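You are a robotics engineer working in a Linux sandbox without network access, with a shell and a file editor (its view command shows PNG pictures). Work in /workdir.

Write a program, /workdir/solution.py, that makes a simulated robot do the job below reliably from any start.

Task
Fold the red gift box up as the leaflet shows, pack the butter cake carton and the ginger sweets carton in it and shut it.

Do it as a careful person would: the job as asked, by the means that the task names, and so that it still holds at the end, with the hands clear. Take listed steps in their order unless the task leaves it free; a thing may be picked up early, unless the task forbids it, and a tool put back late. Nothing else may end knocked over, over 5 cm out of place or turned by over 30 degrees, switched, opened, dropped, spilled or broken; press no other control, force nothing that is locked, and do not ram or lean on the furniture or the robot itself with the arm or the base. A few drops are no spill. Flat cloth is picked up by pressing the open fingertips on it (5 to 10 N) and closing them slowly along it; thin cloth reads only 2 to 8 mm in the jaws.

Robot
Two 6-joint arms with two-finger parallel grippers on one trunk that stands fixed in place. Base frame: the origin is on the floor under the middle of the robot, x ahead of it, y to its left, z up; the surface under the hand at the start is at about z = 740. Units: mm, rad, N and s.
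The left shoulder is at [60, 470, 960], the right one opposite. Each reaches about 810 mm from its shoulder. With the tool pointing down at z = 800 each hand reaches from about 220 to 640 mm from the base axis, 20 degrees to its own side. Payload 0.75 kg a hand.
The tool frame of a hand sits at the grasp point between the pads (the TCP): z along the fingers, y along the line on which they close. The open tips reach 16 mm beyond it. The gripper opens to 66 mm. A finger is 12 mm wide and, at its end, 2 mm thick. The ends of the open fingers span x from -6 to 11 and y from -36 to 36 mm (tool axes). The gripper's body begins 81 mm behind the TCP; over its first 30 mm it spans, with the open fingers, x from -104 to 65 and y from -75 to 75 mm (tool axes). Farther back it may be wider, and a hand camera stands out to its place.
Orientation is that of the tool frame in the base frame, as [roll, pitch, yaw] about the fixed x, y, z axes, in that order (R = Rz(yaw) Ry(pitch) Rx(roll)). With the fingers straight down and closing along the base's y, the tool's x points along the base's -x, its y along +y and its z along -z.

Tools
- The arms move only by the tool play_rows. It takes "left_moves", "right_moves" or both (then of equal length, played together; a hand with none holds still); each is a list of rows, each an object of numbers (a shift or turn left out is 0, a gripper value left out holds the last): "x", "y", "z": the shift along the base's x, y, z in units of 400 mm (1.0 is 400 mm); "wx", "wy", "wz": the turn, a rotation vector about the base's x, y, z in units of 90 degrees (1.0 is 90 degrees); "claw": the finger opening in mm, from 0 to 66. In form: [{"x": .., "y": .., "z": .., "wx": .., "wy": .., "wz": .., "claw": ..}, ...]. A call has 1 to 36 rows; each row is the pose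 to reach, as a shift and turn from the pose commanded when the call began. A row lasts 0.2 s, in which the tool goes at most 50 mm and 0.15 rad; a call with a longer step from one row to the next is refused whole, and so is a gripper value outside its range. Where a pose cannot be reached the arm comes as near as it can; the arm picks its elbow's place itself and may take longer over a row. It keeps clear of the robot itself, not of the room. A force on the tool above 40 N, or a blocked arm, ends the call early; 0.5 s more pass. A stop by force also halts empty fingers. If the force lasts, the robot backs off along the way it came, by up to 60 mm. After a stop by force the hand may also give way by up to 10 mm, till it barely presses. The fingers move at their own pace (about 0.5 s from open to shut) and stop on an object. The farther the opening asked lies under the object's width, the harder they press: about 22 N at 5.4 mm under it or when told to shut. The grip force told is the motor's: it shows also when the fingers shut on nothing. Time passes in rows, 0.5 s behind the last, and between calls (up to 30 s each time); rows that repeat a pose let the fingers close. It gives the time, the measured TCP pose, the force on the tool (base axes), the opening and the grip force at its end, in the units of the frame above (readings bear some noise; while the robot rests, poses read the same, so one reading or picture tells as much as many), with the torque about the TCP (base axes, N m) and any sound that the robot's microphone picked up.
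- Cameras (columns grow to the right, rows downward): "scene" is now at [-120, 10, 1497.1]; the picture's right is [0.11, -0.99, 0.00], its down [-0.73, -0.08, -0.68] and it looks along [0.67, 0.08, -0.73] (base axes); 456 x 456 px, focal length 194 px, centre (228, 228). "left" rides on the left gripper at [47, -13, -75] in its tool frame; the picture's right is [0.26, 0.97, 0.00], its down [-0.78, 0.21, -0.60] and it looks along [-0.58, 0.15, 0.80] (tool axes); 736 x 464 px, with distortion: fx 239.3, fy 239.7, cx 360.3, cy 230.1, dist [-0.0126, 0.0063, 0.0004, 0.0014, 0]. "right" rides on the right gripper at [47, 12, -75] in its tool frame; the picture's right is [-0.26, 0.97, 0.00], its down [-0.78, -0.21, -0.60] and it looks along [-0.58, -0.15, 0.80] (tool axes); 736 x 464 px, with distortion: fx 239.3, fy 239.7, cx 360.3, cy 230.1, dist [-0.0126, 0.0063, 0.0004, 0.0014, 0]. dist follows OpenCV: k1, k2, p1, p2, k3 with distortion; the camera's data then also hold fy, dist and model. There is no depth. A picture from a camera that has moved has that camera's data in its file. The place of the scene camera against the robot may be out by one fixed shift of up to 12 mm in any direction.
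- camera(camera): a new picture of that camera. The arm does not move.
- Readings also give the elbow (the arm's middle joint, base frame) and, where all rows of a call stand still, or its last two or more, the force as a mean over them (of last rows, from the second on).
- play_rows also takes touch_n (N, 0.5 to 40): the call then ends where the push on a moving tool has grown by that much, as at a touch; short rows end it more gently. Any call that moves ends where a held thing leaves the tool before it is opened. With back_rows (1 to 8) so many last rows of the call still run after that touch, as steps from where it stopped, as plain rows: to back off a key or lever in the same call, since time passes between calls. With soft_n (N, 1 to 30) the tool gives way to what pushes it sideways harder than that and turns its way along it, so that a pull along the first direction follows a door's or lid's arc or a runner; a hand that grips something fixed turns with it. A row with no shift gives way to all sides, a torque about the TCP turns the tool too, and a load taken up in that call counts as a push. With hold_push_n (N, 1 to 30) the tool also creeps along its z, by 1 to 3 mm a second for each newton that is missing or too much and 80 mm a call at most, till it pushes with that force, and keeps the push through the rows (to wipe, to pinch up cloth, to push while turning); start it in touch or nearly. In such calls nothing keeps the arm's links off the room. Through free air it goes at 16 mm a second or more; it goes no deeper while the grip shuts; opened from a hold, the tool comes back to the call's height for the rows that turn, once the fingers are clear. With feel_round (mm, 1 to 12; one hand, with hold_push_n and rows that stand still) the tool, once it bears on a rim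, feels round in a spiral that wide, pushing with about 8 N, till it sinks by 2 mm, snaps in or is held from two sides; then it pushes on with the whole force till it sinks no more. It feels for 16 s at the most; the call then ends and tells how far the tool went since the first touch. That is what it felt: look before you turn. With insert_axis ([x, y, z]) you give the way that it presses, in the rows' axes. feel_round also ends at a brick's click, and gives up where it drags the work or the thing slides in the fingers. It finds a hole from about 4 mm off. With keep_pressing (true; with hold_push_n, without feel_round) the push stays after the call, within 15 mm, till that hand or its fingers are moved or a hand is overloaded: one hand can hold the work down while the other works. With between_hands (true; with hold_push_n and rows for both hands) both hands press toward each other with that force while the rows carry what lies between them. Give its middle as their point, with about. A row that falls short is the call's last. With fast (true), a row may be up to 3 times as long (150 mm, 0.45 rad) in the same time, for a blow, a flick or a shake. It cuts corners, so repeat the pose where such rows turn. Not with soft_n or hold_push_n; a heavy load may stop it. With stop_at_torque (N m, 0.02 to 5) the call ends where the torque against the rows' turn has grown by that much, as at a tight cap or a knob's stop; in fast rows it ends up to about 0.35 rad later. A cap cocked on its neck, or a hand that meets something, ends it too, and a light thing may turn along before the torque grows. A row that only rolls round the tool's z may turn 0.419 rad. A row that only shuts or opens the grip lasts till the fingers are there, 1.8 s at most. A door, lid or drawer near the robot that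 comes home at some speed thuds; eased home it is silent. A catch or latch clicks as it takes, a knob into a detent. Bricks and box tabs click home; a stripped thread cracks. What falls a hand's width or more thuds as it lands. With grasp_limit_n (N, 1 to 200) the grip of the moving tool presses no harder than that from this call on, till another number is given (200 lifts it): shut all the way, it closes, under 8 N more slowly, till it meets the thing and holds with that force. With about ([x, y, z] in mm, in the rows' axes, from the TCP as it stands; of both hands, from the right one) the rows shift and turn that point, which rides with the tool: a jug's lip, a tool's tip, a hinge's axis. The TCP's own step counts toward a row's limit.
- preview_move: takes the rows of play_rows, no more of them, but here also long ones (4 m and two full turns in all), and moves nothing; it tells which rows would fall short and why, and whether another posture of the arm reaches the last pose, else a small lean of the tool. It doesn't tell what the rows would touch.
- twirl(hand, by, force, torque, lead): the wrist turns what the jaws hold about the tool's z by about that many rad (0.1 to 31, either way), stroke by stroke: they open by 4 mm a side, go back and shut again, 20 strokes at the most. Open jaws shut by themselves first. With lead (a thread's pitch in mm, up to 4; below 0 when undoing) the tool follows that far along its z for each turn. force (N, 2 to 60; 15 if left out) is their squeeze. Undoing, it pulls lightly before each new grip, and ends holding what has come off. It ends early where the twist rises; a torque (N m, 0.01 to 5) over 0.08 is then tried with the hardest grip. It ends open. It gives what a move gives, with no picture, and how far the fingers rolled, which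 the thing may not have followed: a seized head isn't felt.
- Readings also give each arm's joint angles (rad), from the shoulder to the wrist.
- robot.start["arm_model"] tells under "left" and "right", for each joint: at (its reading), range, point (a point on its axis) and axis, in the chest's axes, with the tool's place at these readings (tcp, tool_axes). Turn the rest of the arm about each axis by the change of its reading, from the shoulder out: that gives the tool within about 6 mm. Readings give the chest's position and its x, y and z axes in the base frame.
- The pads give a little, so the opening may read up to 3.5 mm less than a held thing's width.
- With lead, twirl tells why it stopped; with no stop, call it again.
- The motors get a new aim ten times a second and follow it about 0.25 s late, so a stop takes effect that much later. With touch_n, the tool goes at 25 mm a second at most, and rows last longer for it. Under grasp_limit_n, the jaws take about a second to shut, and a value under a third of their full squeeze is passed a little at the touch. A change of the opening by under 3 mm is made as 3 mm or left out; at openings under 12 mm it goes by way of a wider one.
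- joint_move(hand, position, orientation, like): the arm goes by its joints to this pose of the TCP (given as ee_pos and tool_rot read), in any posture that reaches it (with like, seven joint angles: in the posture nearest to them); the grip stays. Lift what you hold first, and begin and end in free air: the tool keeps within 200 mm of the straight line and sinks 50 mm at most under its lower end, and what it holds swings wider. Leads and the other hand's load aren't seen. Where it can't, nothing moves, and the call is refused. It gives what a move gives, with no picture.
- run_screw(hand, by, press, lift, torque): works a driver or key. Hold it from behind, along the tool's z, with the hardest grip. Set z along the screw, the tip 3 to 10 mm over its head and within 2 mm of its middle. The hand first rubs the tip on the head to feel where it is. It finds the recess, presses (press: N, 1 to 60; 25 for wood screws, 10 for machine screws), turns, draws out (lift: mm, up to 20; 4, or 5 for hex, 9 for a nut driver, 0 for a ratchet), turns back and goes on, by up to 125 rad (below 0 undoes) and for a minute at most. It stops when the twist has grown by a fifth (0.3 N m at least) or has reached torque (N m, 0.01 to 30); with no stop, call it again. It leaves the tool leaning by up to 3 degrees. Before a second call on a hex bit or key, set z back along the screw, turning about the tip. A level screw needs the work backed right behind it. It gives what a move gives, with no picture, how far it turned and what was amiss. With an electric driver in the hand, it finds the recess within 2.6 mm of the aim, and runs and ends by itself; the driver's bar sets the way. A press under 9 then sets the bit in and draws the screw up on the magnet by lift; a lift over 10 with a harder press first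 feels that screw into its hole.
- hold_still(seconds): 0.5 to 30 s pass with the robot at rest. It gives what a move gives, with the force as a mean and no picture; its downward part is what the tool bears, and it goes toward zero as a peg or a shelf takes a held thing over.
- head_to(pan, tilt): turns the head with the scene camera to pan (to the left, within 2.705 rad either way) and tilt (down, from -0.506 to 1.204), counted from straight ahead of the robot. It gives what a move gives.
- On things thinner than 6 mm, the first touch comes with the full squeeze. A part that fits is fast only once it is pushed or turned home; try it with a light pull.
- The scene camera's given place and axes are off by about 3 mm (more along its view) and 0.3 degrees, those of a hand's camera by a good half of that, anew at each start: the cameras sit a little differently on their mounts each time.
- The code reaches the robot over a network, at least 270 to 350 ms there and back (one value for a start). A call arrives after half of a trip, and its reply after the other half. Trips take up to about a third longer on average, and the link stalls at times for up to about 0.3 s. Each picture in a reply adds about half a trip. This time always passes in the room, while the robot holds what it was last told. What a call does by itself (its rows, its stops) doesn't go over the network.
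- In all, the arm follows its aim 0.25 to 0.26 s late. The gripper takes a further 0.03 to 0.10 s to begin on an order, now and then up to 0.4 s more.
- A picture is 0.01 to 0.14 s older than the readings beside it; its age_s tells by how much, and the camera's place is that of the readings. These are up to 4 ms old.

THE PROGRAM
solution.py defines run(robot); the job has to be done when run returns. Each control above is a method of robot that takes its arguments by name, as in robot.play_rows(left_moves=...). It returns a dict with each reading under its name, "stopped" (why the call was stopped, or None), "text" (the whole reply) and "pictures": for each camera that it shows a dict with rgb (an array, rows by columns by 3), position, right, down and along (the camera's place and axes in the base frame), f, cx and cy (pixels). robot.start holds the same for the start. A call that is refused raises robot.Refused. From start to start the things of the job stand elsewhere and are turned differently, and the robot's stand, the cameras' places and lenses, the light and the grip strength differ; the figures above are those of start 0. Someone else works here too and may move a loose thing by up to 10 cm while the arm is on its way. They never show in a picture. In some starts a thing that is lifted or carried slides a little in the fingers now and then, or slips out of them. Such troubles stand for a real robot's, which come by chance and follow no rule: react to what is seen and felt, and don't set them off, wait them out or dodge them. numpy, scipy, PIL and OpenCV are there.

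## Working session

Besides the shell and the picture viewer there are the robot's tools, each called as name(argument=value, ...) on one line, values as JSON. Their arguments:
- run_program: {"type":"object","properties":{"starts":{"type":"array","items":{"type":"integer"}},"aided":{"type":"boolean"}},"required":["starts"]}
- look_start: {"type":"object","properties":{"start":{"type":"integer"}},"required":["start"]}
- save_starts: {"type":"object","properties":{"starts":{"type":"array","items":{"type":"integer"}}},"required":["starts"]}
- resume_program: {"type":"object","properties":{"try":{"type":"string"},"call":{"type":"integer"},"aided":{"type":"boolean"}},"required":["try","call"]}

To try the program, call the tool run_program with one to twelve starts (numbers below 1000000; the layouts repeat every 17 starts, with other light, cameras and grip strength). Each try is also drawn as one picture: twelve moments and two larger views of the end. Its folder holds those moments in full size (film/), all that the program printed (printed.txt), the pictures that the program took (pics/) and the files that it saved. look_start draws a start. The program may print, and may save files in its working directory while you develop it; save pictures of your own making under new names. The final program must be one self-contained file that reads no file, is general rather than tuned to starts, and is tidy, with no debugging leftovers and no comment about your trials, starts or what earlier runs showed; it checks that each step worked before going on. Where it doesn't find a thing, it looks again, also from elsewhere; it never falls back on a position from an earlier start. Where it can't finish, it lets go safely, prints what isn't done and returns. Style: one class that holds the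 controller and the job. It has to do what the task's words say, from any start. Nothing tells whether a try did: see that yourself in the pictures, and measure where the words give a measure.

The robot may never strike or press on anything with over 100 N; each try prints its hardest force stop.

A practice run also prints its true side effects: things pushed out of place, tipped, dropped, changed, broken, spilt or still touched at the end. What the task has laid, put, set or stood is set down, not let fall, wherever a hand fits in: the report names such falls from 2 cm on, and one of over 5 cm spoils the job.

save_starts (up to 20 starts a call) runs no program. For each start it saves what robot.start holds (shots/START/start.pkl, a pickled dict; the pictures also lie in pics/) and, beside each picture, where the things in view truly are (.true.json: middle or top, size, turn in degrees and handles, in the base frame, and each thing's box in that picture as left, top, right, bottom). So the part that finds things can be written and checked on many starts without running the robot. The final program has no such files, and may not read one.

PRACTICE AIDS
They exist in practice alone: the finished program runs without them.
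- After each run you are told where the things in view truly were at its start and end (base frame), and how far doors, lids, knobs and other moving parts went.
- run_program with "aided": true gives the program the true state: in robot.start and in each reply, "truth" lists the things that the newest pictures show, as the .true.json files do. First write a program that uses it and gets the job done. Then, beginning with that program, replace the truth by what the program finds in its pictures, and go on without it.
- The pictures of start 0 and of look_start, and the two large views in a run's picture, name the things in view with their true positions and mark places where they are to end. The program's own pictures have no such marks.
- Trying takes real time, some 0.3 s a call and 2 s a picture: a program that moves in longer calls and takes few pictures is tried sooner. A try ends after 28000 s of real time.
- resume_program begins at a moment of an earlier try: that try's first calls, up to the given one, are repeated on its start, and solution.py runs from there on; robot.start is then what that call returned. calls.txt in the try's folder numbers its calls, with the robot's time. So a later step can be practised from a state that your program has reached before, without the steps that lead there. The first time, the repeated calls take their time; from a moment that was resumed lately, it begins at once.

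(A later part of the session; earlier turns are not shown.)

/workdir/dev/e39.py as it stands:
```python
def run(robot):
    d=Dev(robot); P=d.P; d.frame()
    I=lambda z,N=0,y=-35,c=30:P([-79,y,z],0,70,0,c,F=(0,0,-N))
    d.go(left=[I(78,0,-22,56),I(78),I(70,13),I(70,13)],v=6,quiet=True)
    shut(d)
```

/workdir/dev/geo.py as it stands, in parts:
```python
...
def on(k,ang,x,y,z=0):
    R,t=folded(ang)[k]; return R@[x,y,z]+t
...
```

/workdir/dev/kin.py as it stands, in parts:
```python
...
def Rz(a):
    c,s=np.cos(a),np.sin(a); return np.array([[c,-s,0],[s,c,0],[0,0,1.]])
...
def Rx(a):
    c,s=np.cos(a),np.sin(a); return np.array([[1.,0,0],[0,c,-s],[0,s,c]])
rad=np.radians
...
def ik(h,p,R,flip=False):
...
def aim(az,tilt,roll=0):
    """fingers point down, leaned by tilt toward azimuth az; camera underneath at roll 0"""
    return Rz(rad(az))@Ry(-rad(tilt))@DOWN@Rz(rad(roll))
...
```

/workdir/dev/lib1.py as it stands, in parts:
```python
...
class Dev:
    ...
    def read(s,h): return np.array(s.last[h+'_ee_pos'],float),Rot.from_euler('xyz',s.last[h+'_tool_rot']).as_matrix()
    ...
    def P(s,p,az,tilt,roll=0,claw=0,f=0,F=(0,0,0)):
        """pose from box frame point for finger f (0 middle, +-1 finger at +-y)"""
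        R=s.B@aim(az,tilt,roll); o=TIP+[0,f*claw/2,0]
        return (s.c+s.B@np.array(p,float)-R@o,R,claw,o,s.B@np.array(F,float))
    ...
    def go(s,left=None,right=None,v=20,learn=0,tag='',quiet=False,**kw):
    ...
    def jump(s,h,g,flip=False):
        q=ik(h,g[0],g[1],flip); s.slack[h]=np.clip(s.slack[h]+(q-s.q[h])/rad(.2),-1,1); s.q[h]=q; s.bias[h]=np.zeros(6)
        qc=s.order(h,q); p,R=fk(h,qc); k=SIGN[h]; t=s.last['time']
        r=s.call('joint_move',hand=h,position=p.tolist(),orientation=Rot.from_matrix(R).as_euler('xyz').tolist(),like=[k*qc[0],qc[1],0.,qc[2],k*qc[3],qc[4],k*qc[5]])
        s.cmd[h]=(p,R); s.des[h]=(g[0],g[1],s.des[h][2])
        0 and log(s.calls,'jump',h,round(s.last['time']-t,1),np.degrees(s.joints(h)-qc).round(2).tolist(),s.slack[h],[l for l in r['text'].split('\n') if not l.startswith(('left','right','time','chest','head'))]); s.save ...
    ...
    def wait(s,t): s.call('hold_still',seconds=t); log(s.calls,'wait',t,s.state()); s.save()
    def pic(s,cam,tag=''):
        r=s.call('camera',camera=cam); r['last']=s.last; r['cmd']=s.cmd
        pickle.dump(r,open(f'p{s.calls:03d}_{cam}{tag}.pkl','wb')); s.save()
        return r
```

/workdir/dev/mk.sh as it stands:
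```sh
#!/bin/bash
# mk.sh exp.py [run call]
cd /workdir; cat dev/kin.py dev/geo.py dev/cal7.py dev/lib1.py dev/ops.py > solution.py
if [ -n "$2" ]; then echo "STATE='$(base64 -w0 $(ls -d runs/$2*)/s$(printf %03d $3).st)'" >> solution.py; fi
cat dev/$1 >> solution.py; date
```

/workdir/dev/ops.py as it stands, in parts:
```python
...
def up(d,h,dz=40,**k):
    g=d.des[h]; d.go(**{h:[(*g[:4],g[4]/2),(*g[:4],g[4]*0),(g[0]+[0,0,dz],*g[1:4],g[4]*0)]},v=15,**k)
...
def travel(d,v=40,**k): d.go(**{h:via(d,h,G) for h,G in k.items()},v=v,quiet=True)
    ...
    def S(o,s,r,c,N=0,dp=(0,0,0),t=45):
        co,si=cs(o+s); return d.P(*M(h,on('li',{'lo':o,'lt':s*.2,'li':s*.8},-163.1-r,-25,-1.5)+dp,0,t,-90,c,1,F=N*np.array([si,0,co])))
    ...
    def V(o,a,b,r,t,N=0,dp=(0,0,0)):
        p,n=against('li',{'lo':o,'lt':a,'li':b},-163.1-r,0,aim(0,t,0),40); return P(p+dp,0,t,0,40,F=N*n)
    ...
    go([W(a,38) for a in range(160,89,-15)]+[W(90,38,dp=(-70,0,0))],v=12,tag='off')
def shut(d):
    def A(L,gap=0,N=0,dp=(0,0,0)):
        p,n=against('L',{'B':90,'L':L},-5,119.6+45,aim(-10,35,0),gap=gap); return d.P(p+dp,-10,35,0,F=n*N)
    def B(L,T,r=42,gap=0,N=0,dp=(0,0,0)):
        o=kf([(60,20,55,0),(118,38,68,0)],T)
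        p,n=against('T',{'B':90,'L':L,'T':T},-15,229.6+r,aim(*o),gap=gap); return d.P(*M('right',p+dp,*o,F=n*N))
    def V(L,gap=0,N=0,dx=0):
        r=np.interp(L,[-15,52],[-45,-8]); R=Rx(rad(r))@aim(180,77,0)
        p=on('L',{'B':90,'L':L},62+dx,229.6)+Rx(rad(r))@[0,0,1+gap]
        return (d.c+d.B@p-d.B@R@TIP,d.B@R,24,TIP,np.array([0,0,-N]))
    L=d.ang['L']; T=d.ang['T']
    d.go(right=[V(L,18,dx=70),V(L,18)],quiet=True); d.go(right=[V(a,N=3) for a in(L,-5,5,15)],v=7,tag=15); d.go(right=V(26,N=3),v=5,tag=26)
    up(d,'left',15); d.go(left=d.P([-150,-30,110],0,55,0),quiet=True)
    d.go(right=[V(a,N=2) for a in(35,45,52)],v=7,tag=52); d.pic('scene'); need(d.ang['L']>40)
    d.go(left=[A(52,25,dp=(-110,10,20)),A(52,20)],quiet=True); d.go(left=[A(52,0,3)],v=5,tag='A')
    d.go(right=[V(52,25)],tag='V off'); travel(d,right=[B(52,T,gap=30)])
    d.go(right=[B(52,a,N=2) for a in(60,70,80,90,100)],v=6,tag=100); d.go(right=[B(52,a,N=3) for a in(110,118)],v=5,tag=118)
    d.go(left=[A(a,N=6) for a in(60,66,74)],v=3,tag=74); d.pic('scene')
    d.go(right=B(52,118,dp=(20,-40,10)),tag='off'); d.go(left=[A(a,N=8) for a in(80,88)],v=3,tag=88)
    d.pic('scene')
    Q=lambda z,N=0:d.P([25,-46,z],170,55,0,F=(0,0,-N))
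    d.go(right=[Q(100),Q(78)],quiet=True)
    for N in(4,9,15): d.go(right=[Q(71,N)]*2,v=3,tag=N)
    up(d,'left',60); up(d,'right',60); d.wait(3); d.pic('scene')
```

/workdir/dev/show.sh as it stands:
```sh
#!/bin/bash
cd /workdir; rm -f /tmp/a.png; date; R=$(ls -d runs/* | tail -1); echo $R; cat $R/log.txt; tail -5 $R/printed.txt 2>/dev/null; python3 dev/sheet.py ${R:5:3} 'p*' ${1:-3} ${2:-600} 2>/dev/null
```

```bash
cd /workdir; cat > /tmp/t.py <<'E'
import sys; sys.path.insert(0,'dev')
from kin import *
np.set_printoptions(suppress=True,precision=0)
for cx,yaw in((384,-95),(372,-90),(372,-85)):
  B=Rz(rad(yaw)); c=np.array([cx,0,740.])
  for az,t,r in((20,55,0),(28,70,0),(28,70,25),(28,70,-25),(35,68,25),(35,68,-25)):
    R=B@aim(180-az,t,-r); p=c+B@[15,-40,91]-R@[2.5,0,15]; print(yaw,az,t,r,np.degrees(ik('right',p,R)))
E
python3 /tmp/t.py
```

```text
-95 20 55 0 [  55.   27.  117.  156.   20. -163.]
-95 28 70 0 [  59.   33.  122. -177.   45.  179.]
-95 28 70 25 [  59.   33.  122. -177.   45.  154.]
-95 28 70 -25 [  59.   33.  123. -177.   45. -156.]
-95 35 68 25 [  63.   32.  121. -162.   42.  146.]
-95 35 68 -25 [  63.   32.  121. -162.   42. -163.]
-90 20 55 0 [  54.   27.  118.  144.   23. -156.]
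-90 28 70 0 [  57.   32.  124.  174.   47. -177.]
-90 28 70 25 [ 58.  32. 124. 174.  47. 157.]
-90 28 70 -25 [  57.   32.  124.  174.   47. -152.]
-90 35 68 25 [  62.   31.  124. -171.   43.  151.]
-90 35 68 -25 [  61.   31.  124. -171.   43. -159.]
-85 20 55 0 [  51.   27.  117.  130.   26. -147.]
-85 28 70 0 [  54.   32.  124.  163.   47. -173.]
-85 28 70 25 [ 54.  32. 124. 163.  47. 162.]
-85 28 70 -25 [  54.   32.  124.  163.   47. -148.]
-85 35 68 25 [ 58.  31. 125. 178.  44. 156.]
-85 35 68 -25 [  58.   31.  125.  177.   44. -154.]
```

```bash
cd /workdir; python3 - <<'E'
s=open('dev/ops.py').read()
s=s.replace("    d.go(right=[V(L,18,dx=70),V(L,18)],quiet=True)","    d.go(right=V(L,18,dx=140),quiet=True); d.jump('right',V(L,18,dx=140),True)\n    d.go(right=[V(L,18,dx=70),V(L,18)],quiet=True)")
s=s.replace("travel(d,right=[B(52,T,gap=30)])","d.go(right=[B(52,T,gap=30)],quiet=True)")
open('dev/ops.py','w').write(s)
E
dev/mk.sh e39.py 061 272; python3 dev/fake.py 2>&1 | tail -8 | cut -c1-250
```

```text
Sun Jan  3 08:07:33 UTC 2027
ok []
```

resume_program(try="061_start7", call=272, aided=true)

```text
start 7: the program ran to its end; ended at 723 s after 29 calls; force stops 0; side effects: none; picture: runs/063_start7/film.png
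truly, at the start (base frame, mm): red gift box middle [339.0, 1.0, 741.0], turned -92.0 degrees; butter cake carton middle [371.0, 411.0, 750.0], turned -48.0 degrees; red gift box inside top [343.0, 1.0, 743.0], turned -92.0 degrees; ginger sweets carton middle [403.0, -257.0, 749.0], turned -180.0 degrees; red gift box right outer wall middle [334.0, -124.0, 741.0], turned to -0.0 degrees (shut 90.0, open 0.0); red gift box right wall top middle [333.0, -158.0, 741.0], turned to 0.0 degrees (shut 90.0, open 0.0); red gift box right back ear middle [421.0, -117.0, 741.0], turned to 0.0 degrees (shut 90.0, open 0.0); red gift box right front ear middle [248.0, -110.0, 741.0], turned to -0.0 degrees (shut 90.0, open 0.0); red gift box right inner wall middle [331.0, -193.0, 741.0], turned to 0.0 degrees (shut 90.0, open 0.0); red gift box back wall middle [427.0, -2.0, 741.0], turned to -0.0 degrees (shut 90.0, open 0.0); red gift box front wall middle [251.0, 5.0, 741.0], turned to 0.0 degrees (shut 90.0, open 0.0); red gift box left outer wall middle [344.0, 126.0, 741.0], turned to -0.0 degrees (shut 90.0, open 0.0); red gift box left wall top middle [345.0, 161.0, 741.0], turned to 0.0 degrees (shut 90.0, open 0.0); red gift box left inner wall middle [346.0, 195.0, 741.0], turned to 0.0 degrees (shut 90.0, open 0.0); red gift box left front ear middle [257.0, 120.0, 741.0], turned to -0.0 degrees (shut 90.0, open 0.0); red gift box right lid wing middle [510.0, -111.0, 741.0], turned to 0.0 degrees (shut 90.0, open 0.0)
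truly, at the end (base frame, mm): red gift box middle [400.0, 7.0, 741.0], turned -93.0 degrees; butter cake carton middle [400.0, 1.0, 753.0], turned -96.0 degrees; red gift box inside top [404.0, 6.0, 743.0], turned -93.0 degrees; ginger sweets carton middle [400.0, 4.0, 772.0], turned -94.0 degrees; red gift box tuck flap middle [339.0, 10.0, 858.0], turned to 54.0 degrees (shut 90.0, open 0.0); red gift box lid middle [410.0, 6.0, 836.0], turned to 53.8 degrees (shut 90.0, open 0.0); red gift box left lid wing middle [401.0, 88.0, 817.0], turned to 91.8 degrees (shut 90.0, open 0.0); red gift box right lid wing middle [392.0, -75.0, 817.0], turned to 91.1 degrees (shut 90.0, open 0.0); red gift box left wall top middle [405.0, 97.0, 804.0], turned to 93.5 degrees (shut 90.0, open 0.0); red gift box right wall top middle [395.0, -83.0, 804.0], turned to 93.9 degrees (shut 90.0, open 0.0); red gift box front wall middle [344.0, 10.0, 773.0], turned to 90.9 degrees (shut 90.0, open 0.0); red gift box back wall middle [455.0, 4.0, 773.0], turned to 91.2 degrees (shut 90.0, open 0.0); red gift box left inner wall middle [404.0, 93.0, 773.0], turned to 85.9 degrees (shut 90.0, open 0.0); red gift box right inner wall middle [395.0, -80.0, 773.0], turned to 85.4 degrees (shut 90.0, open 0.0); red gift box left outer wall middle [405.0, 100.0, 773.0], turned to 89.6 degrees (shut 90.0, open 0.0); gift box leaflet middle [791.0, 34.0, 873.0], turned -92.0 degrees
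truly, parts that move: red gift box right outer wall turns from 90 (shut) to 0 (open) degrees: -0 at the start, -0 to 89.6 on the way, 89.6 at the end; red gift box right wall top turns from 90 (shut) to 0 (open) degrees: 0 at the start, 0 to 94 on the way, 93.9 at the end; red gift box right back ear turns from 90 (shut) to 0 (open) degrees: 0 at the start, 0 to 0 on the way, 0 at the end; red gift box right front ear turns from 90 (shut) to 0 (open) degrees: -0 at the start, -0 to -0 on the way, -0 at the end; red gift box right inner wall turns from 90 (shut) to 0 (open) degrees: 0 at the start, 0 to 85.4 on the way, 85.4 at the end; red gift box back wall turns from 90 (shut) to 0 (open) degrees: -0 at the start, -0 to 91.3 on the way, 91.2 at the end; red gift box front wall turns from 90 (shut) to 0 (open) degrees: 0 at the start, 0 to 90.9 on the way, 90.9 at the end; red gift box left outer wall turns from 90 (shut) to 0 (open) degrees: -0 at the start, -0 to 90.4 on the way, 89.6 at the end
```

```bash
cd /workdir; dev/show.sh 2 500 | cut -c1-220
```

```text
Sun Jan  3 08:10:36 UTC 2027
runs/063_start7
277 15 R [ 63.5  30.5 167.6] e [ 1.5  2.  -4.1] F [-5 11 -4] | [-1  0  1] -95 t0 L=22
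278 26 R [ 64.8  14.7 163.3] e [ 2.8  6.  -1.1] F [-5 13 -4] | [ 0 -2  1] -96 t0 L=29
279  L [-77.9 -38.8  80.8] e [ 1.1 -3.8 -4.2] F [  4   7 -10] | [ 0 -3  1] -98 t0 lo=90 lw=93
281 52 R [ 62.3 -29.2 131.4] e [ 0.3  0.8 -1.9] F [-4  4  4] | [ 2 -7  1] -100 t0 L=56 lw=92
284 A L [-3.4 17.9 88.6] e [ 1.6 -5.8 -7.1] F [ 8 13 -1] | [ 3 -8  1] -100 t0 
285 V off R [ 63.3 -27.8 155.5] e [ 1.3 -1.3 -2.6] F [ 1 -1 -7] | [ 3 -8  1] -100 t0 L=55
287 100 R [ 17.2 -52.   94.3] e [ 2.2  1.  -2.6] F [ 5 -3  7] | [2 3 1] -98 t0 L=63 T=94
288 118 R [ 17.4 -37.9  89.9] e [ 2.4  2.2 -1.5] F [ 9 -6  6] | [ 1 16  1] -95 t0 F=91 L=66 T=96
289 74 L [-5.2 12.2 79. ] e [-0.2 -2.4 -2.7] F [ 5 10  5] | [-1 16  1] -93 t0 L=80 T=69
291 off R [ -4.6 -79.4  99.4] e [ 0.4  0.6 -2. ] F [ 3 -1 -8] | [-1 16  1] -93 t0 L=82 T=62
292 88 L [-4.8  9.2 71.7] e [ 0.2 -2.5  0.6] F [-6 -3 20] | [-1 15  1] -93 t0 L=87 T=46
295 4 R [ 24.9 -45.2  73.4] e [-0.1  0.8  2.4] F [10 -8 15] | [-1 15  1] -93 t0 T=42
296 9 R [ 24.8 -44.9  73.2] e [-0.2  1.1  2.2] F [12 -7 18] | [-1 15  1] -93 t0 
297 15 R [ 24.8 -45.5  72.3] e [-0.2  0.5  1.3] F [10 -7 26] | [-1 15  1] -93 t0 T=44
298  L [ -4.7  11.8 125.4] e [ 0.3  0.1 -5.7] F [-1 -1 -6] | [-1 15  1] -93 t0 T=46
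299  R [ 24.8 -45.4 130.2] e [-0.2  0.6 -0.8] F [ 1 -2 -6] | [-2 16  1] -93 t0 L=54 T=54
300 wait 3 | [-2 16  1] -93 t0 
```

```bash
cd /workdir; python3 - <<'E'
s=open('dev/ops.py').read()
s=s[:s.index('def shut(d):')]+'''def shut(d):
    def V(L,T,r,a,gap=0,N=0,dx=0,H=0,t=68):
        A={'B':90,'L':L,'T':T}; f=on('T',A,30+dx,229.6+r,-1.5); b=on('L',A,30+dx,229.6-a,-1.5)
        return W(f,b,gap,N,H,t)
    def W(f,b,gap=0,N=0,H=0,t=68):
        f=np.array(f,float); u=b-f; Q=Rx(np.arctan2(u[2],u[1])); R=d.B@Q@aim(180,t,0); p=(f+b)/2+Q@[0,0,4+gap]
        return (d.c+d.B@p-R@TIP,R,min(66,np.linalg.norm(u)),TIP,d.B@[0,H,-N])
    L=d.ang['L']; T=d.ang['T']
    d.go(right=V(L,T,24,8,18,dx=170),quiet=True); d.jump('right',V(L,T,24,8,18,dx=170),True)
    d.go(right=[V(L,T,24,8,18,dx=90),V(L,T,24,8,18)],quiet=True); d.go(right=[V(a,T,24,8,N=3) for a in(L,-5,5,15)],v=7,tag=15); d.go(right=V(26,T,20,14,N=3),v=5,tag=26)
    up(d,'left',15); S=lambda x,y,z:d.P([x,y,z],-28,62,0)
    d.go(left=[d.P([-150,-30,110],0,62,0),S(-140,75,80),S(10,75,52)],quiet=True); d.go(left=S(10,61,52),v=5,tag='stop')
    d.go(right=[V(a,T,20,20,N=2) for a in(35,45)],v=7,tag=45)
    d.go(right=V(45,T,40,32),v=5,tag='wide'); d.pic('scene')
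    d.go(right=[V(45,a,40,32,H=2) for a in(70,80,90,100)],v=4,tag=100); d.go(right=[V(45,a,38,32,H=4) for a in(110,120)],v=4,tag=120)
    d.go(right=[V(a,b,r,32,H=3,N=2) for a,b,r in((52,120,36),(60,120,32),(66,118,28))],v=4,tag=66); d.go(right=V(73,112,20,32,H=1,N=3),v=4,tag=73); d.pic('scene')
    E=lambda L,N:W([30,-70,np.interp(L,[73,90],[100,74])],on('L',{'B':90,'L':L},30,229.6-30,-1.5),N=N)
    d.go(right=[E(a,4) for a in(75,80,86)],v=4,tag=86)
    for N in(5,10,15): d.go(right=[E(90,N)]*2,v=3,tag=N)
    d.go(left=S(-10,90,70),quiet=True); up(d,'right',60); d.wait(3); d.pic('scene')
'''
open('dev/ops.py','w').write(s)
E
dev/mk.sh e39.py 061 272; python3 dev/fake.py 2>&1 | tail -8 | cut -c1-250
```

```text
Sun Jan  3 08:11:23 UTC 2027
    ~~~~^^^
  File "/workdir/solution.py", line 371, in shut
    d.go(left=[d.P([-150,-30,110],0,62,0),S(-140,75,80),S(10,75,52)],quiet=True); d.go(left=S(10,61,52),v=5,tag='stop')
    ~~~~^^^^^^^^^^^^^^^^^^^^^^^^^^^^^^^^^^^^^^^^^^^^^^^^^^^^^^^^^^^^^^^^^^^^^^^^
  File "/workdir/solution.py", line 185, in go
    assert (q>LO).all() and (q<HI).all(),('limit',h,np.degrees(q))
           ^^^^^^^^^^^^^^^^^^^^^^^^^^^^^
AssertionError: ('limit', 'left', array([-31.2,  71.8,  37.4, -62.9,  82.6, 107.9]))
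```

```bash
cd /workdir; sed -i 's/d.P(\[x,y,z\],-28,62,0)/d.P([x,y,z],-24,64,0)/; s/S(10,75,52)/S(-5,70,55)/; s/S(10,61,52)/S(-5,61,55)/; s/S(-10,90,70)/S(-80,85,70)/; s/30+dx/15+dx/g; s/W(\[30,-70/W([15,-70/; s/},30,229.6-30/},15,229.6-30/' dev/ops.py; dev/mk.sh e39.py 061 272; python3 dev/fake.py 2>&1 | tail -4 | cut -c1-250
```

```text
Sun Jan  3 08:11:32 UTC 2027
ok []
```

resume_program(try="061_start7", call=272, aided=true)

```text
start 7: the program ran to its end; ended at 722 s after 25 calls; force stops 0; side effects: none; picture: runs/064_start7/film.png
truly, at the start (base frame, mm): red gift box middle [339.0, 1.0, 741.0], turned -92.0 degrees; butter cake carton middle [371.0, 411.0, 750.0], turned -48.0 degrees; red gift box inside top [343.0, 1.0, 743.0], turned -92.0 degrees; ginger sweets carton middle [403.0, -257.0, 749.0], turned -180.0 degrees; red gift box right outer wall middle [334.0, -124.0, 741.0], turned to -0.0 degrees (shut 90.0, open 0.0); red gift box right wall top middle [333.0, -158.0, 741.0], turned to 0.0 degrees (shut 90.0, open 0.0); red gift box right back ear middle [421.0, -117.0, 741.0], turned to 0.0 degrees (shut 90.0, open 0.0); red gift box right front ear middle [248.0, -110.0, 741.0], turned to -0.0 degrees (shut 90.0, open 0.0); red gift box right inner wall middle [331.0, -193.0, 741.0], turned to 0.0 degrees (shut 90.0, open 0.0); red gift box back wall middle [427.0, -2.0, 741.0], turned to -0.0 degrees (shut 90.0, open 0.0); red gift box front wall middle [251.0, 5.0, 741.0], turned to 0.0 degrees (shut 90.0, open 0.0); red gift box left outer wall middle [344.0, 126.0, 741.0], turned to -0.0 degrees (shut 90.0, open 0.0); red gift box left wall top middle [345.0, 161.0, 741.0], turned to 0.0 degrees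 (shut 90.0, open 0.0); red gift box left inner wall middle [346.0, 195.0, 741.0], turned to 0.0 degrees (shut 90.0, open 0.0); red gift box left front ear middle [257.0, 120.0, 741.0], turned to -0.0 degrees (shut 90.0, open 0.0); red gift box right lid wing middle [510.0, -111.0, 741.0], turned to 0.0 degrees (shut 90.0, open 0.0)
truly, at the end (base frame, mm): red gift box middle [385.0, 4.0, 741.0], turned -94.0 degrees; red gift box left wall top middle [391.0, 94.0, 804.0], turned to 93.5 degrees (shut 90.0, open 0.0); red gift box lid middle [386.0, 4.0, 802.0], turned to 91.4 degrees (shut 90.0, open 0.0); red gift box left lid wing middle [392.0, 85.0, 779.0], turned to 91.9 degrees (shut 90.0, open 0.0); red gift box left outer wall middle [392.0, 98.0, 773.0], turned to 89.6 degrees (shut 90.0, open 0.0); red gift box left inner wall middle [391.0, 91.0, 773.0], turned to 85.8 degrees (shut 90.0, open 0.0); red gift box back wall middle [441.0, 1.0, 773.0], turned to 91.0 degrees (shut 90.0, open 0.0); red gift box front wall middle [329.0, 8.0, 773.0], turned to 89.3 degrees (shut 90.0, open 0.0); red gift box tuck flap middle [332.0, 8.0, 772.0], turned to 88.1 degrees (shut 90.0, open 0.0); red gift box right lid wing middle [381.0, -77.0, 779.0], turned to 91.1 degrees (shut 90.0, open 0.0); gift box leaflet middle [791.0, 34.0, 873.0], turned -92.0 degrees
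truly, parts that move: red gift box right outer wall turns from 90 (shut) to 0 (open) degrees: -0 at the start, -0 to 89.6 on the way, 89.6 at the end; red gift box right wall top turns from 90 (shut) to 0 (open) degrees: 0 at the start, 0 to 94 on the way, 94 at the end; red gift box right back ear turns from 90 (shut) to 0 (open) degrees: 0 at the start, 0 to 0 on the way, 0 at the end; red gift box right front ear turns from 90 (shut) to 0 (open) degrees: -0 at the start, -0 to -0 on the way, -0 at the end; red gift box right inner wall turns from 90 (shut) to 0 (open) degrees: 0 at the start, 0 to 0 on the way, 0 at the end; red gift box back wall turns from 90 (shut) to 0 (open) degrees: -0 at the start, -0 to 91.2 on the way, 91 at the end; red gift box front wall turns from 90 (shut) to 0 (open) degrees: 0 at the start, 0 to 89.5 on the way, 89.3 at the end; red gift box left outer wall turns from 90 (shut) to 0 (open) degrees: -0 at the start, -0 to 90.4 on the way, 89.6 at the end
```

```bash
cd /workdir; dev/show.sh 3 400 | cut -c1-220
```

```text
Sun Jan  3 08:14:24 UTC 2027
runs/064_start7
277 15 R [ 17.   22.4 168.4] e [ 2.   2.2 -5.8] F [-6 11 -3] | [-1  0  1] -95 t0 L=22
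278 26 R [ 16.8   9.9 162. ] e [ 1.8  6.  -0.1] F [-7 12 -2] | [-1  0  1] -95 t0 L=29
279  L [-78.1 -39.5  80.2] e [ 0.9 -4.5 -4.8] F [  4   8 -10] | [-1  0  1] -95 t0 L=30 lo=90 lw=94
281 stop L [-5.9 58.9 45.8] e [-0.9 -2.1 -9.2] F [ 9 20 -8] | [-1  0  1] -96 t0 lw=92
282 45 R [ 15.9 -22.  136. ] e [ 0.9  0.5 -1.5] F [-7  9 -5] | [-1  0  1] -96 t0 L=49 T=65
283 wide R [ 15.2 -26.1 131.7] e [0.2 2.  1.3] F [-7  9 -5] | [-1  0  1] -96 t0 L=45 T=68
285 100 R [ 15.8 -18.3 124.1] e [0.8 4.  4.5] F [-3  3  0] | [-1  0  1] -96 t0 L=44 T=107
286 120 R [ 17.3  -8.5 120.5] e [2.3 8.1 3.4] F [-1  0  5] | [1 2 1] -94 t0 L=41 T=128
287 66 R [ 17.8 -23.4  94.6] e [2.8 7.4 1.6] F [-5  3  7] | [1 2 1] -94 t0 L=65 T=126
288 73 R [ 18.5 -29.8  83.2] e [ 3.5  4.7 -3.3] F [ 7 -5  7] | [2 1 1] -94 t0 L=77 T=122
290 86 R [ 15.6 -44.9  77.4] e [ 0.6  1.  -2.4] F [ 4 -3  8] | [2 1 1] -94 t0 L=91 T=88
291 5 R [ 14.6 -44.4  76.6] e [-0.4  1.7  2.6] F [10 -5 14] | [2 1 1] -94 t0 
292 10 R [ 14.6 -44.2  76.3] e [-0.4  1.9  2.3] F [11 -7 21] | [2 1 1] -94 t0 
293 15 R [ 14.6 -43.9  76.1] e [-0.4  2.2  2.1] F [12 -5 26] | [2 1 1] -94 t0 
295  R [ 14.5 -45.9 132.2] e [-0.5  0.2 -1.8] F [-7  8 -8] | [2 1 1] -94 t0 
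296 wait 3 | [2 1 1] -94 t0 
```

View /tmp/a.png

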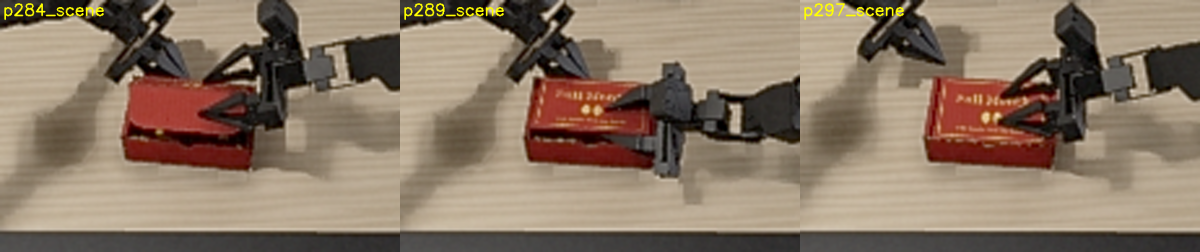

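View /workdir/runs/064_start7/film.png

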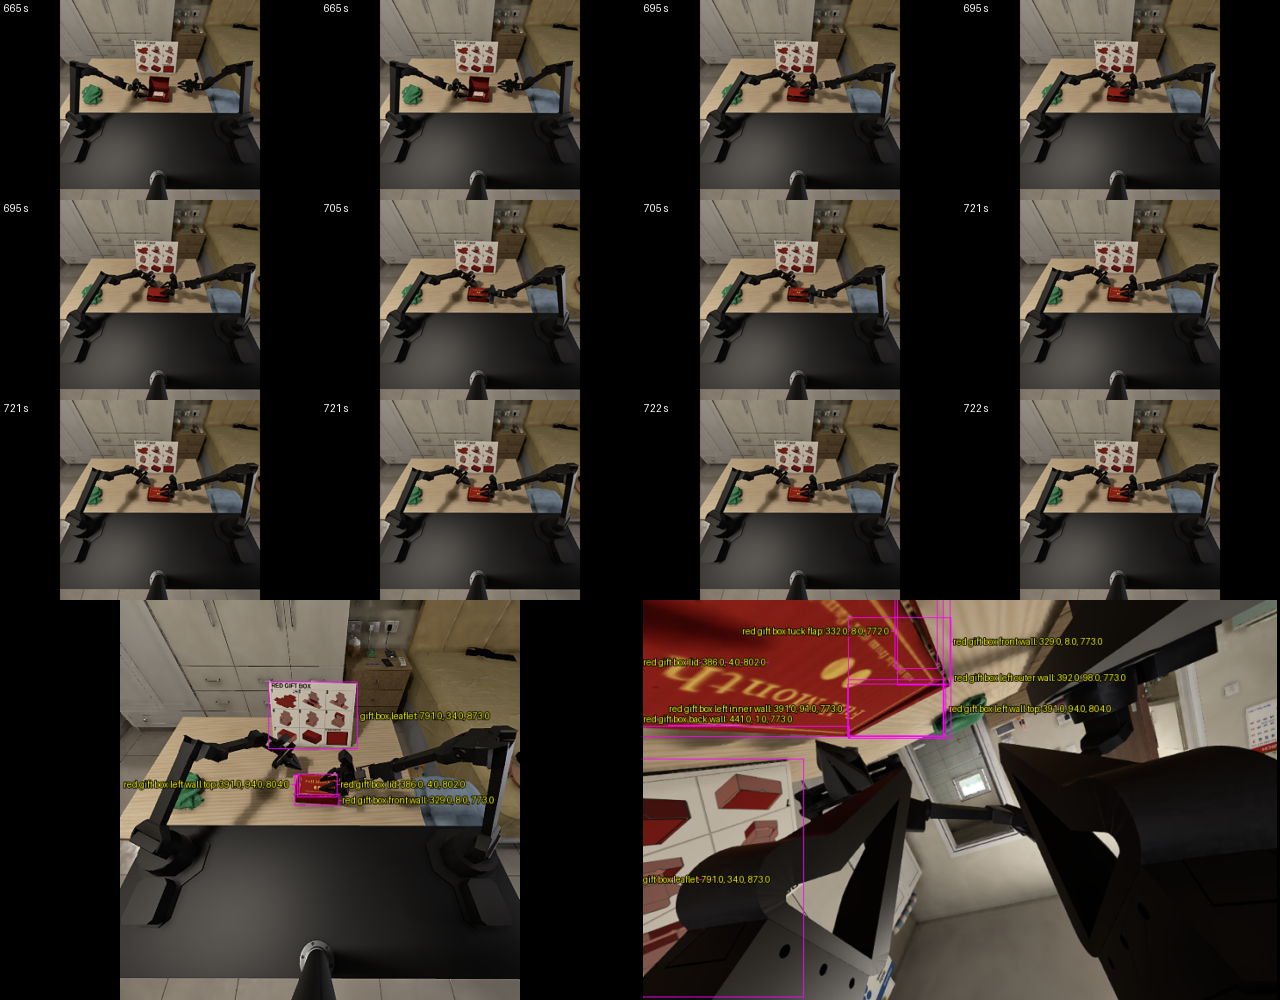

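```bash
cd /workdir; cat dev/cam.py dev/flat.py dev/ba2.py dev/sheet.py | cut -c1-260; cat dev/e2.py | cut -c1-200
```

```text
import numpy as np, cv2
from kin import *
def cam_pose(p):
    R=np.array([p['right'],p['down'],p['along']]).T; u,_,v=np.linalg.svd(R); return np.array(p['position'],float),u@v
def proj_cam(p,v):
    z=np.maximum(v[...,2],1e-3); x=v[...,0]/z; y=v[...,1]/z
    if 'dist' in p:
        k1,k2,p1,p2,k3=p['dist']; r=np.minimum(x*x+y*y,9); g=1+r*(k1+r*(k2+r*k3))
        x,y=x*g+2*p1*x*y+p2*(r+2*x*x),y*g+p1*(r+2*y*y)+2*p2*x*y
    return np.stack([p['cx']+p['f']*x,p['cy']+p.get('fy',p['f'])*y],-1)
def proj(p,X,pose=None):
    c,R=pose or cam_pose(p); return proj_cam(p,(X-c)@R)
def rectify(p,c,yaw,pose=None,s=2,x=(-240,240),y=(-135,300),z=742.5,off=0):
    gx,gy=np.meshgrid(np.arange(x[0],x[1],1/s),np.arange(y[1],y[0],-1/s))
    X=np.stack([gx,gy,0*gx],-1)@Rz(yaw).T+[c[0],c[1],z]
    uv=(proj(p,X,pose)+off).astype(np.float32)
    return cv2.remap(p['rgb'],uv[...,0],uv[...,1],cv2.INTER_CUBIC)
from cam import *; from sheet import *
from scipy.ndimage import map_coordinates
HALF=[(11,-119.5),(90,-119.5),(90,-117),(118,-115),(141,-103),(141,-63),(137,-58),(137,-56.5),(156.3,-56.5),(156.3,-53),(163,-53),(223,-51),(223,51),(163,53),(156.3,53),(156.3,56.5),(137,56.5),(137,58),(141,63),(141,103),(118,115),(90,117),(90,122),(100,126),(
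def samples(half,step=4):
    P=np.array(half+[(-x,y) for x,y in half[::-1]],float)
    pts=[];nr=[];seg=[]
    for k,(a,b) in enumerate(zip(P[:-1],P[1:])):
        L=np.linalg.norm(b-a)
        if L<8: continue
        n=max(1,int((L-4)/step)); d=(b-a)/L
        for t in (np.arange(n)+.5)/n: pts.append(a+d*(2+t*(L-4))); nr.append([d[1],-d[0]]); seg.append(k)
    return np.array(pts),np.array(nr),np.array(seg)
def edge_search(p,uv,n,rng):
    im=p['rgb'].astype(np.float32)
    t=np.arange(-rng-3,rng+3.01,0.5)
    S=(uv[:,None]+n[:,None]*t[None,:,None]).astype(np.float32)
    C=cv2.remap(im,S[...,0],S[...,1],cv2.INTER_LINEAR,borderValue=0)
    red=(C[...,0]-C[...,1])/(C[...,0]+C[...,1]+20)
    isred=red>0.3; wood=(red<0.2)&(C[...,1]>45)
    ok=isred[:,:-12]&isred[:,2:-10]&wood[:,12:]&wood[:,10:-2]
    g=(C[:,7:-5,1]-C[:,5:-7,1])
    sc=np.where(ok,g,-1); k=sc.argmax(1); i=np.arange(len(k)); good=sc[i,k]>0
    idx=k[:,None]+np.arange(1,12); G=C[i[:,None],idx,1]; 
    fr=((G-G[:,:1])/(G[:,-1:]-G[:,:1]+1e-6)).clip(-.2,1.2)
    off=t[k+6]+(5.5-fr.sum(1))*0.5
    return off,good
def fit(p,c,yaw,half,pose=None,zt=742.6,zb=740.2,rngs=(16,10,6,4,3,3)):
    pts,nr,seg=samples(half); B=Rz(yaw)
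    X0=np.c_[pts,0*pts[:,0]]@B.T+[c[0],c[1],zt]; N=np.c_[nr,0*nr[:,0]]@B.T; T=np.cross([0,0,1],N)
    c0,R0=cam_pose(p); cc,R=pose or (c0,R0)
    for rng in rngs:
        X=X0.copy(); X[((cc-X)*N).sum(1)>0,2]=zb
        uv=proj(p,X,(cc,R)); tt=proj(p,X+T,(cc,R))-uv; n=np.c_[tt[:,1],-tt[:,0]]; n/=np.linalg.norm(n,axis=1)[:,None]+1e-9
        sc=((proj(p,X+N,(cc,R))-uv)*n).sum(1); n*=np.sign(sc)[:,None]; sc=abs(sc)
        vis=((X-cc)@R[:,2]>20)&(uv[:,0]>3)&(uv[:,0]<p['rgb'].shape[1]-3)&(uv[:,1]>3)&(uv[:,1]<p['rgb'].shape[0]-3)
        off,good=edge_search(p,np.where(vis[:,None],uv,0),n,rng); good&=vis
        tgt=uv+n*off[:,None]
        for it in range(4):
            f=lambda d:((proj(p,X[good],(cc+d[:3],rotmat(d[3:])@R))-tgt[good])*n[good]).sum(1)
            r=f(np.zeros(6)); e=np.array([.1]*3+[1e-3]*3); J=np.array([(f(np.eye(6)[k]*e)-r)/e[k] for k in range(6)]).T
            w=1/(1+(r/max(0.7,rng/4))**2)
            W=np.diag([1/400]*3+[1/0.01]*3); d0=np.r_[cc-c0,rotvec(R@R0.T)]
            H=J.T@(J*w[:,None])+W
            d=-np.linalg.solve(H,J.T@(w*r)+W@d0); cc=cc+d[:3]; R=rotmat(d[3:])@R
    return (cc,R),dict(good=good,res=-f(np.zeros(6))/sc[good],px=f(np.zeros(6)),sc=sc[good],cov=np.linalg.inv(H))
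if __name__=='__main__':
    L=load('004'); acc=[]
    for r in L[1:-1]:
        pose,i=fit(r['pic'],[339,1.3],rad(-92.1),HALF)
        p=dict(r['pic']); im=rectify(p,[339,1.3],rad(-92.1),pose,s=4).astype(np.float32)
        gx,gy=np.meshgrid(np.arange(-240,240,1/4),np.arange(300,-135,-1/4)); cb=Rz(rad(-92.1)).T@(pose[0]-[339,1.3,742])
        dist=np.sqrt((gx-cb[0])**2+(gy-cb[1])**2+cb[2]**2); w=(cb[2]/dist**2*200)**6
        w*=cv2.erode((im[...,0]>70).astype(np.uint8),np.ones((41,41)))+1e-6*(im[...,0]>0)
        acc=[im*w[...,None],w] if not acc else [acc[0]+im*w[...,None],acc[1]+w]
        print(r['file'],i['good'].sum(),i['px'].std().round(2),end=' | ')
    A=acc[0]+acc[0][:,::-1];w=acc[1]+acc[1][:,::-1]
    i=gam((A/(w[...,None]+1e-30)).clip(0,255))[:,960:].copy()
    cv2.polylines(i,[np.array([(x*4,(300-y)*4) for x,y in HALF]).astype(np.int32)],False,(0,0,255),1)
    sheet([i[:870],i[870:]],2)
from flat import *
from scipy.optimize import least_squares
np.set_printoptions(suppress=True,linewidth=200,precision=2)
L=load('004')[1:-1]
half=[(11,-119.5),(90,-119.5),(90,-117),(118,-115),(141,-102),(141,-63),(137,-58),(137,-56.5),(156.3,-56.5),(156.3,-53),(163,-53),(223.5,-51),(223.5,51),(163,53),(156.3,53),(156.3,56.5),(137,56.5),(137,58),(141,63),(141,102),(118,115),(90,117),(90,123),(100,12
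c=[339,1.3];yaw=rad(-92.1);B=Rz(yaw)
pts,nr,seg=samples(half); nh=len(half)
P=np.array(half+[(-x,y) for x,y in half[::-1]],float); frac=np.linalg.norm(pts-P[seg],axis=1)/np.linalg.norm(P[seg+1]-P[seg],axis=1)
obs=[]
for r in L:
    p=r['pic'];(cc,R),i=fit(p,c,yaw,half); h=r['cam']
    X=np.c_[pts,0*pts[:,0]]@B.T+[c[0],c[1],742.6]; N=np.c_[nr,0*nr[:,0]]@B.T; T=np.cross([0,0,1],N); low=((cc-X)*N).sum(1)>0; X[low,2]=740.2
    uv=proj(p,X,(cc,R)); tt=proj(p,X+T,(cc,R))-uv; n=np.c_[tt[:,1],-tt[:,0]]; n/=np.linalg.norm(n,axis=1)[:,None]+1e-9
    n*=np.sign(((proj(p,X+N,(cc,R))-uv)*n).sum(1))[:,None]
    off,good=edge_search(p,np.where(i['good'][:,None],uv,0),n,3); g=good&i['good']
    Tt=Rot.from_euler('xyz',r['last'][h+'_tool_rot']).as_matrix(); t=np.array(r['last'][h+'_ee_pos']); a=ik(h,t,Tt); c0,R0=cam_pose(p)
    obs.append(dict(h=h,p=p,g=g,low=low[g],tgt=(uv+n*off[:,None])[g],n=n[g],a=a,lag=a-ik(h,*r['cmd'][h]),he=(Tt.T@(c0-t),Tt.T@R0)))
def grav(h,a):
    Pp,A,p,R=chain(h,a); m=[(0.8,(Pp[1]+2*Pp[2])/3,1),(0.7,(Pp[2]+Pp[3])/2,2),(0.85,Pp[3]+R@[-15,0,85],5)]
    return np.array([sum(A[j]@np.cross(q-Pp[j],[0,0,-9.81e-3*w]) for w,q,l in m if l>=j) for j in range(6)])
def unpack(x): return x[:24].reshape(2,12),x[24:30],x[30:36],x[36:42],x[42:42+2*nh].reshape(-1,2),x[42+2*nh:].reshape(-1,6)
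def tool(x,k,noise=1):
    arm,kl,kg,misc,dv,nz=unpack(x);o=obs[k];q=arm[int(o['h']=='right')]
    return fk(o['h'],o['a']+rad(q[:6]+kl*np.tanh(o['lag']/0.005)+kg*o.setdefault('G',grav(o['h'],o['a']))+noise*nz[k])),q
def one(x,k):
    arm,kl,kg,misc,dv,nz=unpack(x);o=obs[k]
    H=np.array(half)+dv;P=np.r_[H,H[::-1]*[-1,1]]; s=seg[o['g']];f=frac[o['g'],None];q2=P[s]*(1-f)+P[s+1]*f
    X=np.c_[q2,np.where(o['low'],0,2.6+misc[0])]@Rz(yaw+rad(misc[4])).T+[c[0],c[1],740]
    (t,T),q=tool(x,k)
    uv=proj(o['p'],X,(t+T@(o['he'][0]+q[6:9]),T@rotmat(rad(q[9:]))@o['he'][1]))+misc[1:3]
    return ((uv-o['tgt'])*o['n']).sum(1)+misc[3]
sig=np.r_[np.tile([2]*6+[1.5]*3+[.2]*3,2),[.3]*6,[.5]*6,[1,.5,.5,1,.2,1],[1.0]*(2*nh),[.08]*(6*len(obs))]
for v,j in ((0,1),(1,1),(7,1),(8,1),(15,1),(16,1)): sig[42+2*v+j]=.1
x=np.zeros(len(sig))
for it in range(5):
    Hh=np.diag(1/sig**2);g=x/sig**2;rr=[]
    for k in range(len(obs)):
        idx=list(range(42+2*nh))+list(range(42+2*nh+6*k,48+2*nh+6*k)); r=one(x,k);J=np.zeros((len(r),len(x)))
        for j in idx:
            y=x.copy();y[j]+=1e-3;J[:,j]=(one(y,k)-r)/1e-3
        w=1/(1+(r/.5)**2)/.5**2; Hh+=J.T@(J*w[:,None]);g+=J.T@(w*r);rr.append(r)
    x-=np.linalg.solve(Hh,g)
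print(np.median(abs(np.concatenate(rr)))*1.48)
arm,kl,kg,misc,dv,nz=unpack(x)
print(arm,'\nlag',kl,'grav',kg,'misc',misc,'noise',nz.std(0)); print((np.array(half)+dv).round(1).tolist())
E=np.array([tool(x,k)[0][0]-tool(x,k,0)[0][0] for k in range(len(obs))]);print(E.T.round(1))
import sys,glob,pickle,numpy as np,cv2
def sheet(ims,cols,out='/tmp/a.png',w=None):
    if w: ims=[cv2.resize(i,(w,int(i.shape[0]*w/i.shape[1])),interpolation=cv2.INTER_AREA if w<i.shape[1] else cv2.INTER_CUBIC) for i in ims]
    H=max(i.shape[0] for i in ims);W=max(i.shape[1] for i in ims)
    S=np.zeros((H*((len(ims)+cols-1)//cols),W*cols,3),np.uint8)
    for k,i in enumerate(ims): S[k//cols*H:k//cols*H+i.shape[0],k%cols*W:k%cols*W+i.shape[1]]=i
    cv2.imwrite(out,S[...,::-1])
def gam(i,g=0.65): return (255*(i/255.)**g).astype(np.uint8)
def load(run,pat='p*'):
    out=[]
    for f in sorted(glob.glob(glob.glob(f'/workdir/runs/{run}*')[0]+f'/{pat}.pkl')):
        r=pickle.load(open(f,'rb')); r['file']=f.split('/')[-1][:-4]; r['cam']=list(r['pictures'])[0]; r['pic']=r['pictures'][r['cam']]; out.append(r)
    return out
if __name__=='__main__':
    ims=[]
    for r in load(sys.argv[1],sys.argv[2]):
        i=gam(r['pic']['rgb'])
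        if r['cam']=='scene':
            p=r['pic']; v=np.array([370,0,780])-p['position']; z=v@p['along']; u=int(p['cx']+p['f']*(v@p['right'])/z); w=int(p['cy']+p['f']*(v@p['down'])/z); a=int(p['f']*300/z); b=int(a*464/736)
            i=cv2.resize(i[max(0,w-b):w+b,max(0,u-a):u+a],(736,464),interpolation=cv2.INTER_CUBIC)
        i=i.copy(); cv2.putText(i,r['file'],(5,28),0,1,(255,255,0),2); ims.append(i)
    sheet(ims,int(sys.argv[3]),w=int(sys.argv[4]))
def run(robot):
    d=Dev(robot)
    rng=np.random.default_rng(1)
    T={t['name']:t for t in robot.start['truth']}
    c=np.array(T['red gift box']['centre']); yaw=rad(T['red gift box']['yaw'])
    park={'left':([300,400,1050],aim(-20,0),66),'right':([300,-400,1050],aim(20,0),66)}
    d.move(**park)
    r=robot.head_to(pan=0,tilt=1.0); print(r['text'][-300:], list(r['pictures']))
    d.pic('scene')
    for h in ('left','right'):
        s=SIGN[h]
        k=0
        while k<14:
            tgt=c+Rz(yaw)@[rng.uniform(-120,120),rng.uniform(-60,200),0]
            base=np.degrees(np.arctan2(*(tgt-SH[h])[1::-1]))
            R=aim(base+rng.uniform(-30,30),rng.uniform(-15,50),rng.uniform(-140,140))
            look=R@[-0.15,0,1]; look/=np.linalg.norm(look)
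            if look[2]>-0.75: continue
            p=tgt-look*rng.uniform(170,300)-R@[47,0,-75]
            a=ik(h,p,R)
            if a is None or wdist(h,p,R)>585 or (a<LO+0.1).any() or (a>HI-0.1).any() or a[4]<0.3 or p[2]<810 or p[0]<230 or p[0]>560: continue
            if abs(a[5]-ik(h,*d.cmd[h])[5])>2.0: continue
            k+=1
            r=d.move(**{h:(p,R)}); d.last=robot.hold_still(seconds=0.5); d.pic(h)
        print([t['name'] for t in r.get('truth',[])][:3])
        p,R=d.cmd[h]
        d.move(**{h:([330,-s*100,950],aim(s*50,10))})
        d.move(**{h:park[h]})
    d.pic('scene')
```

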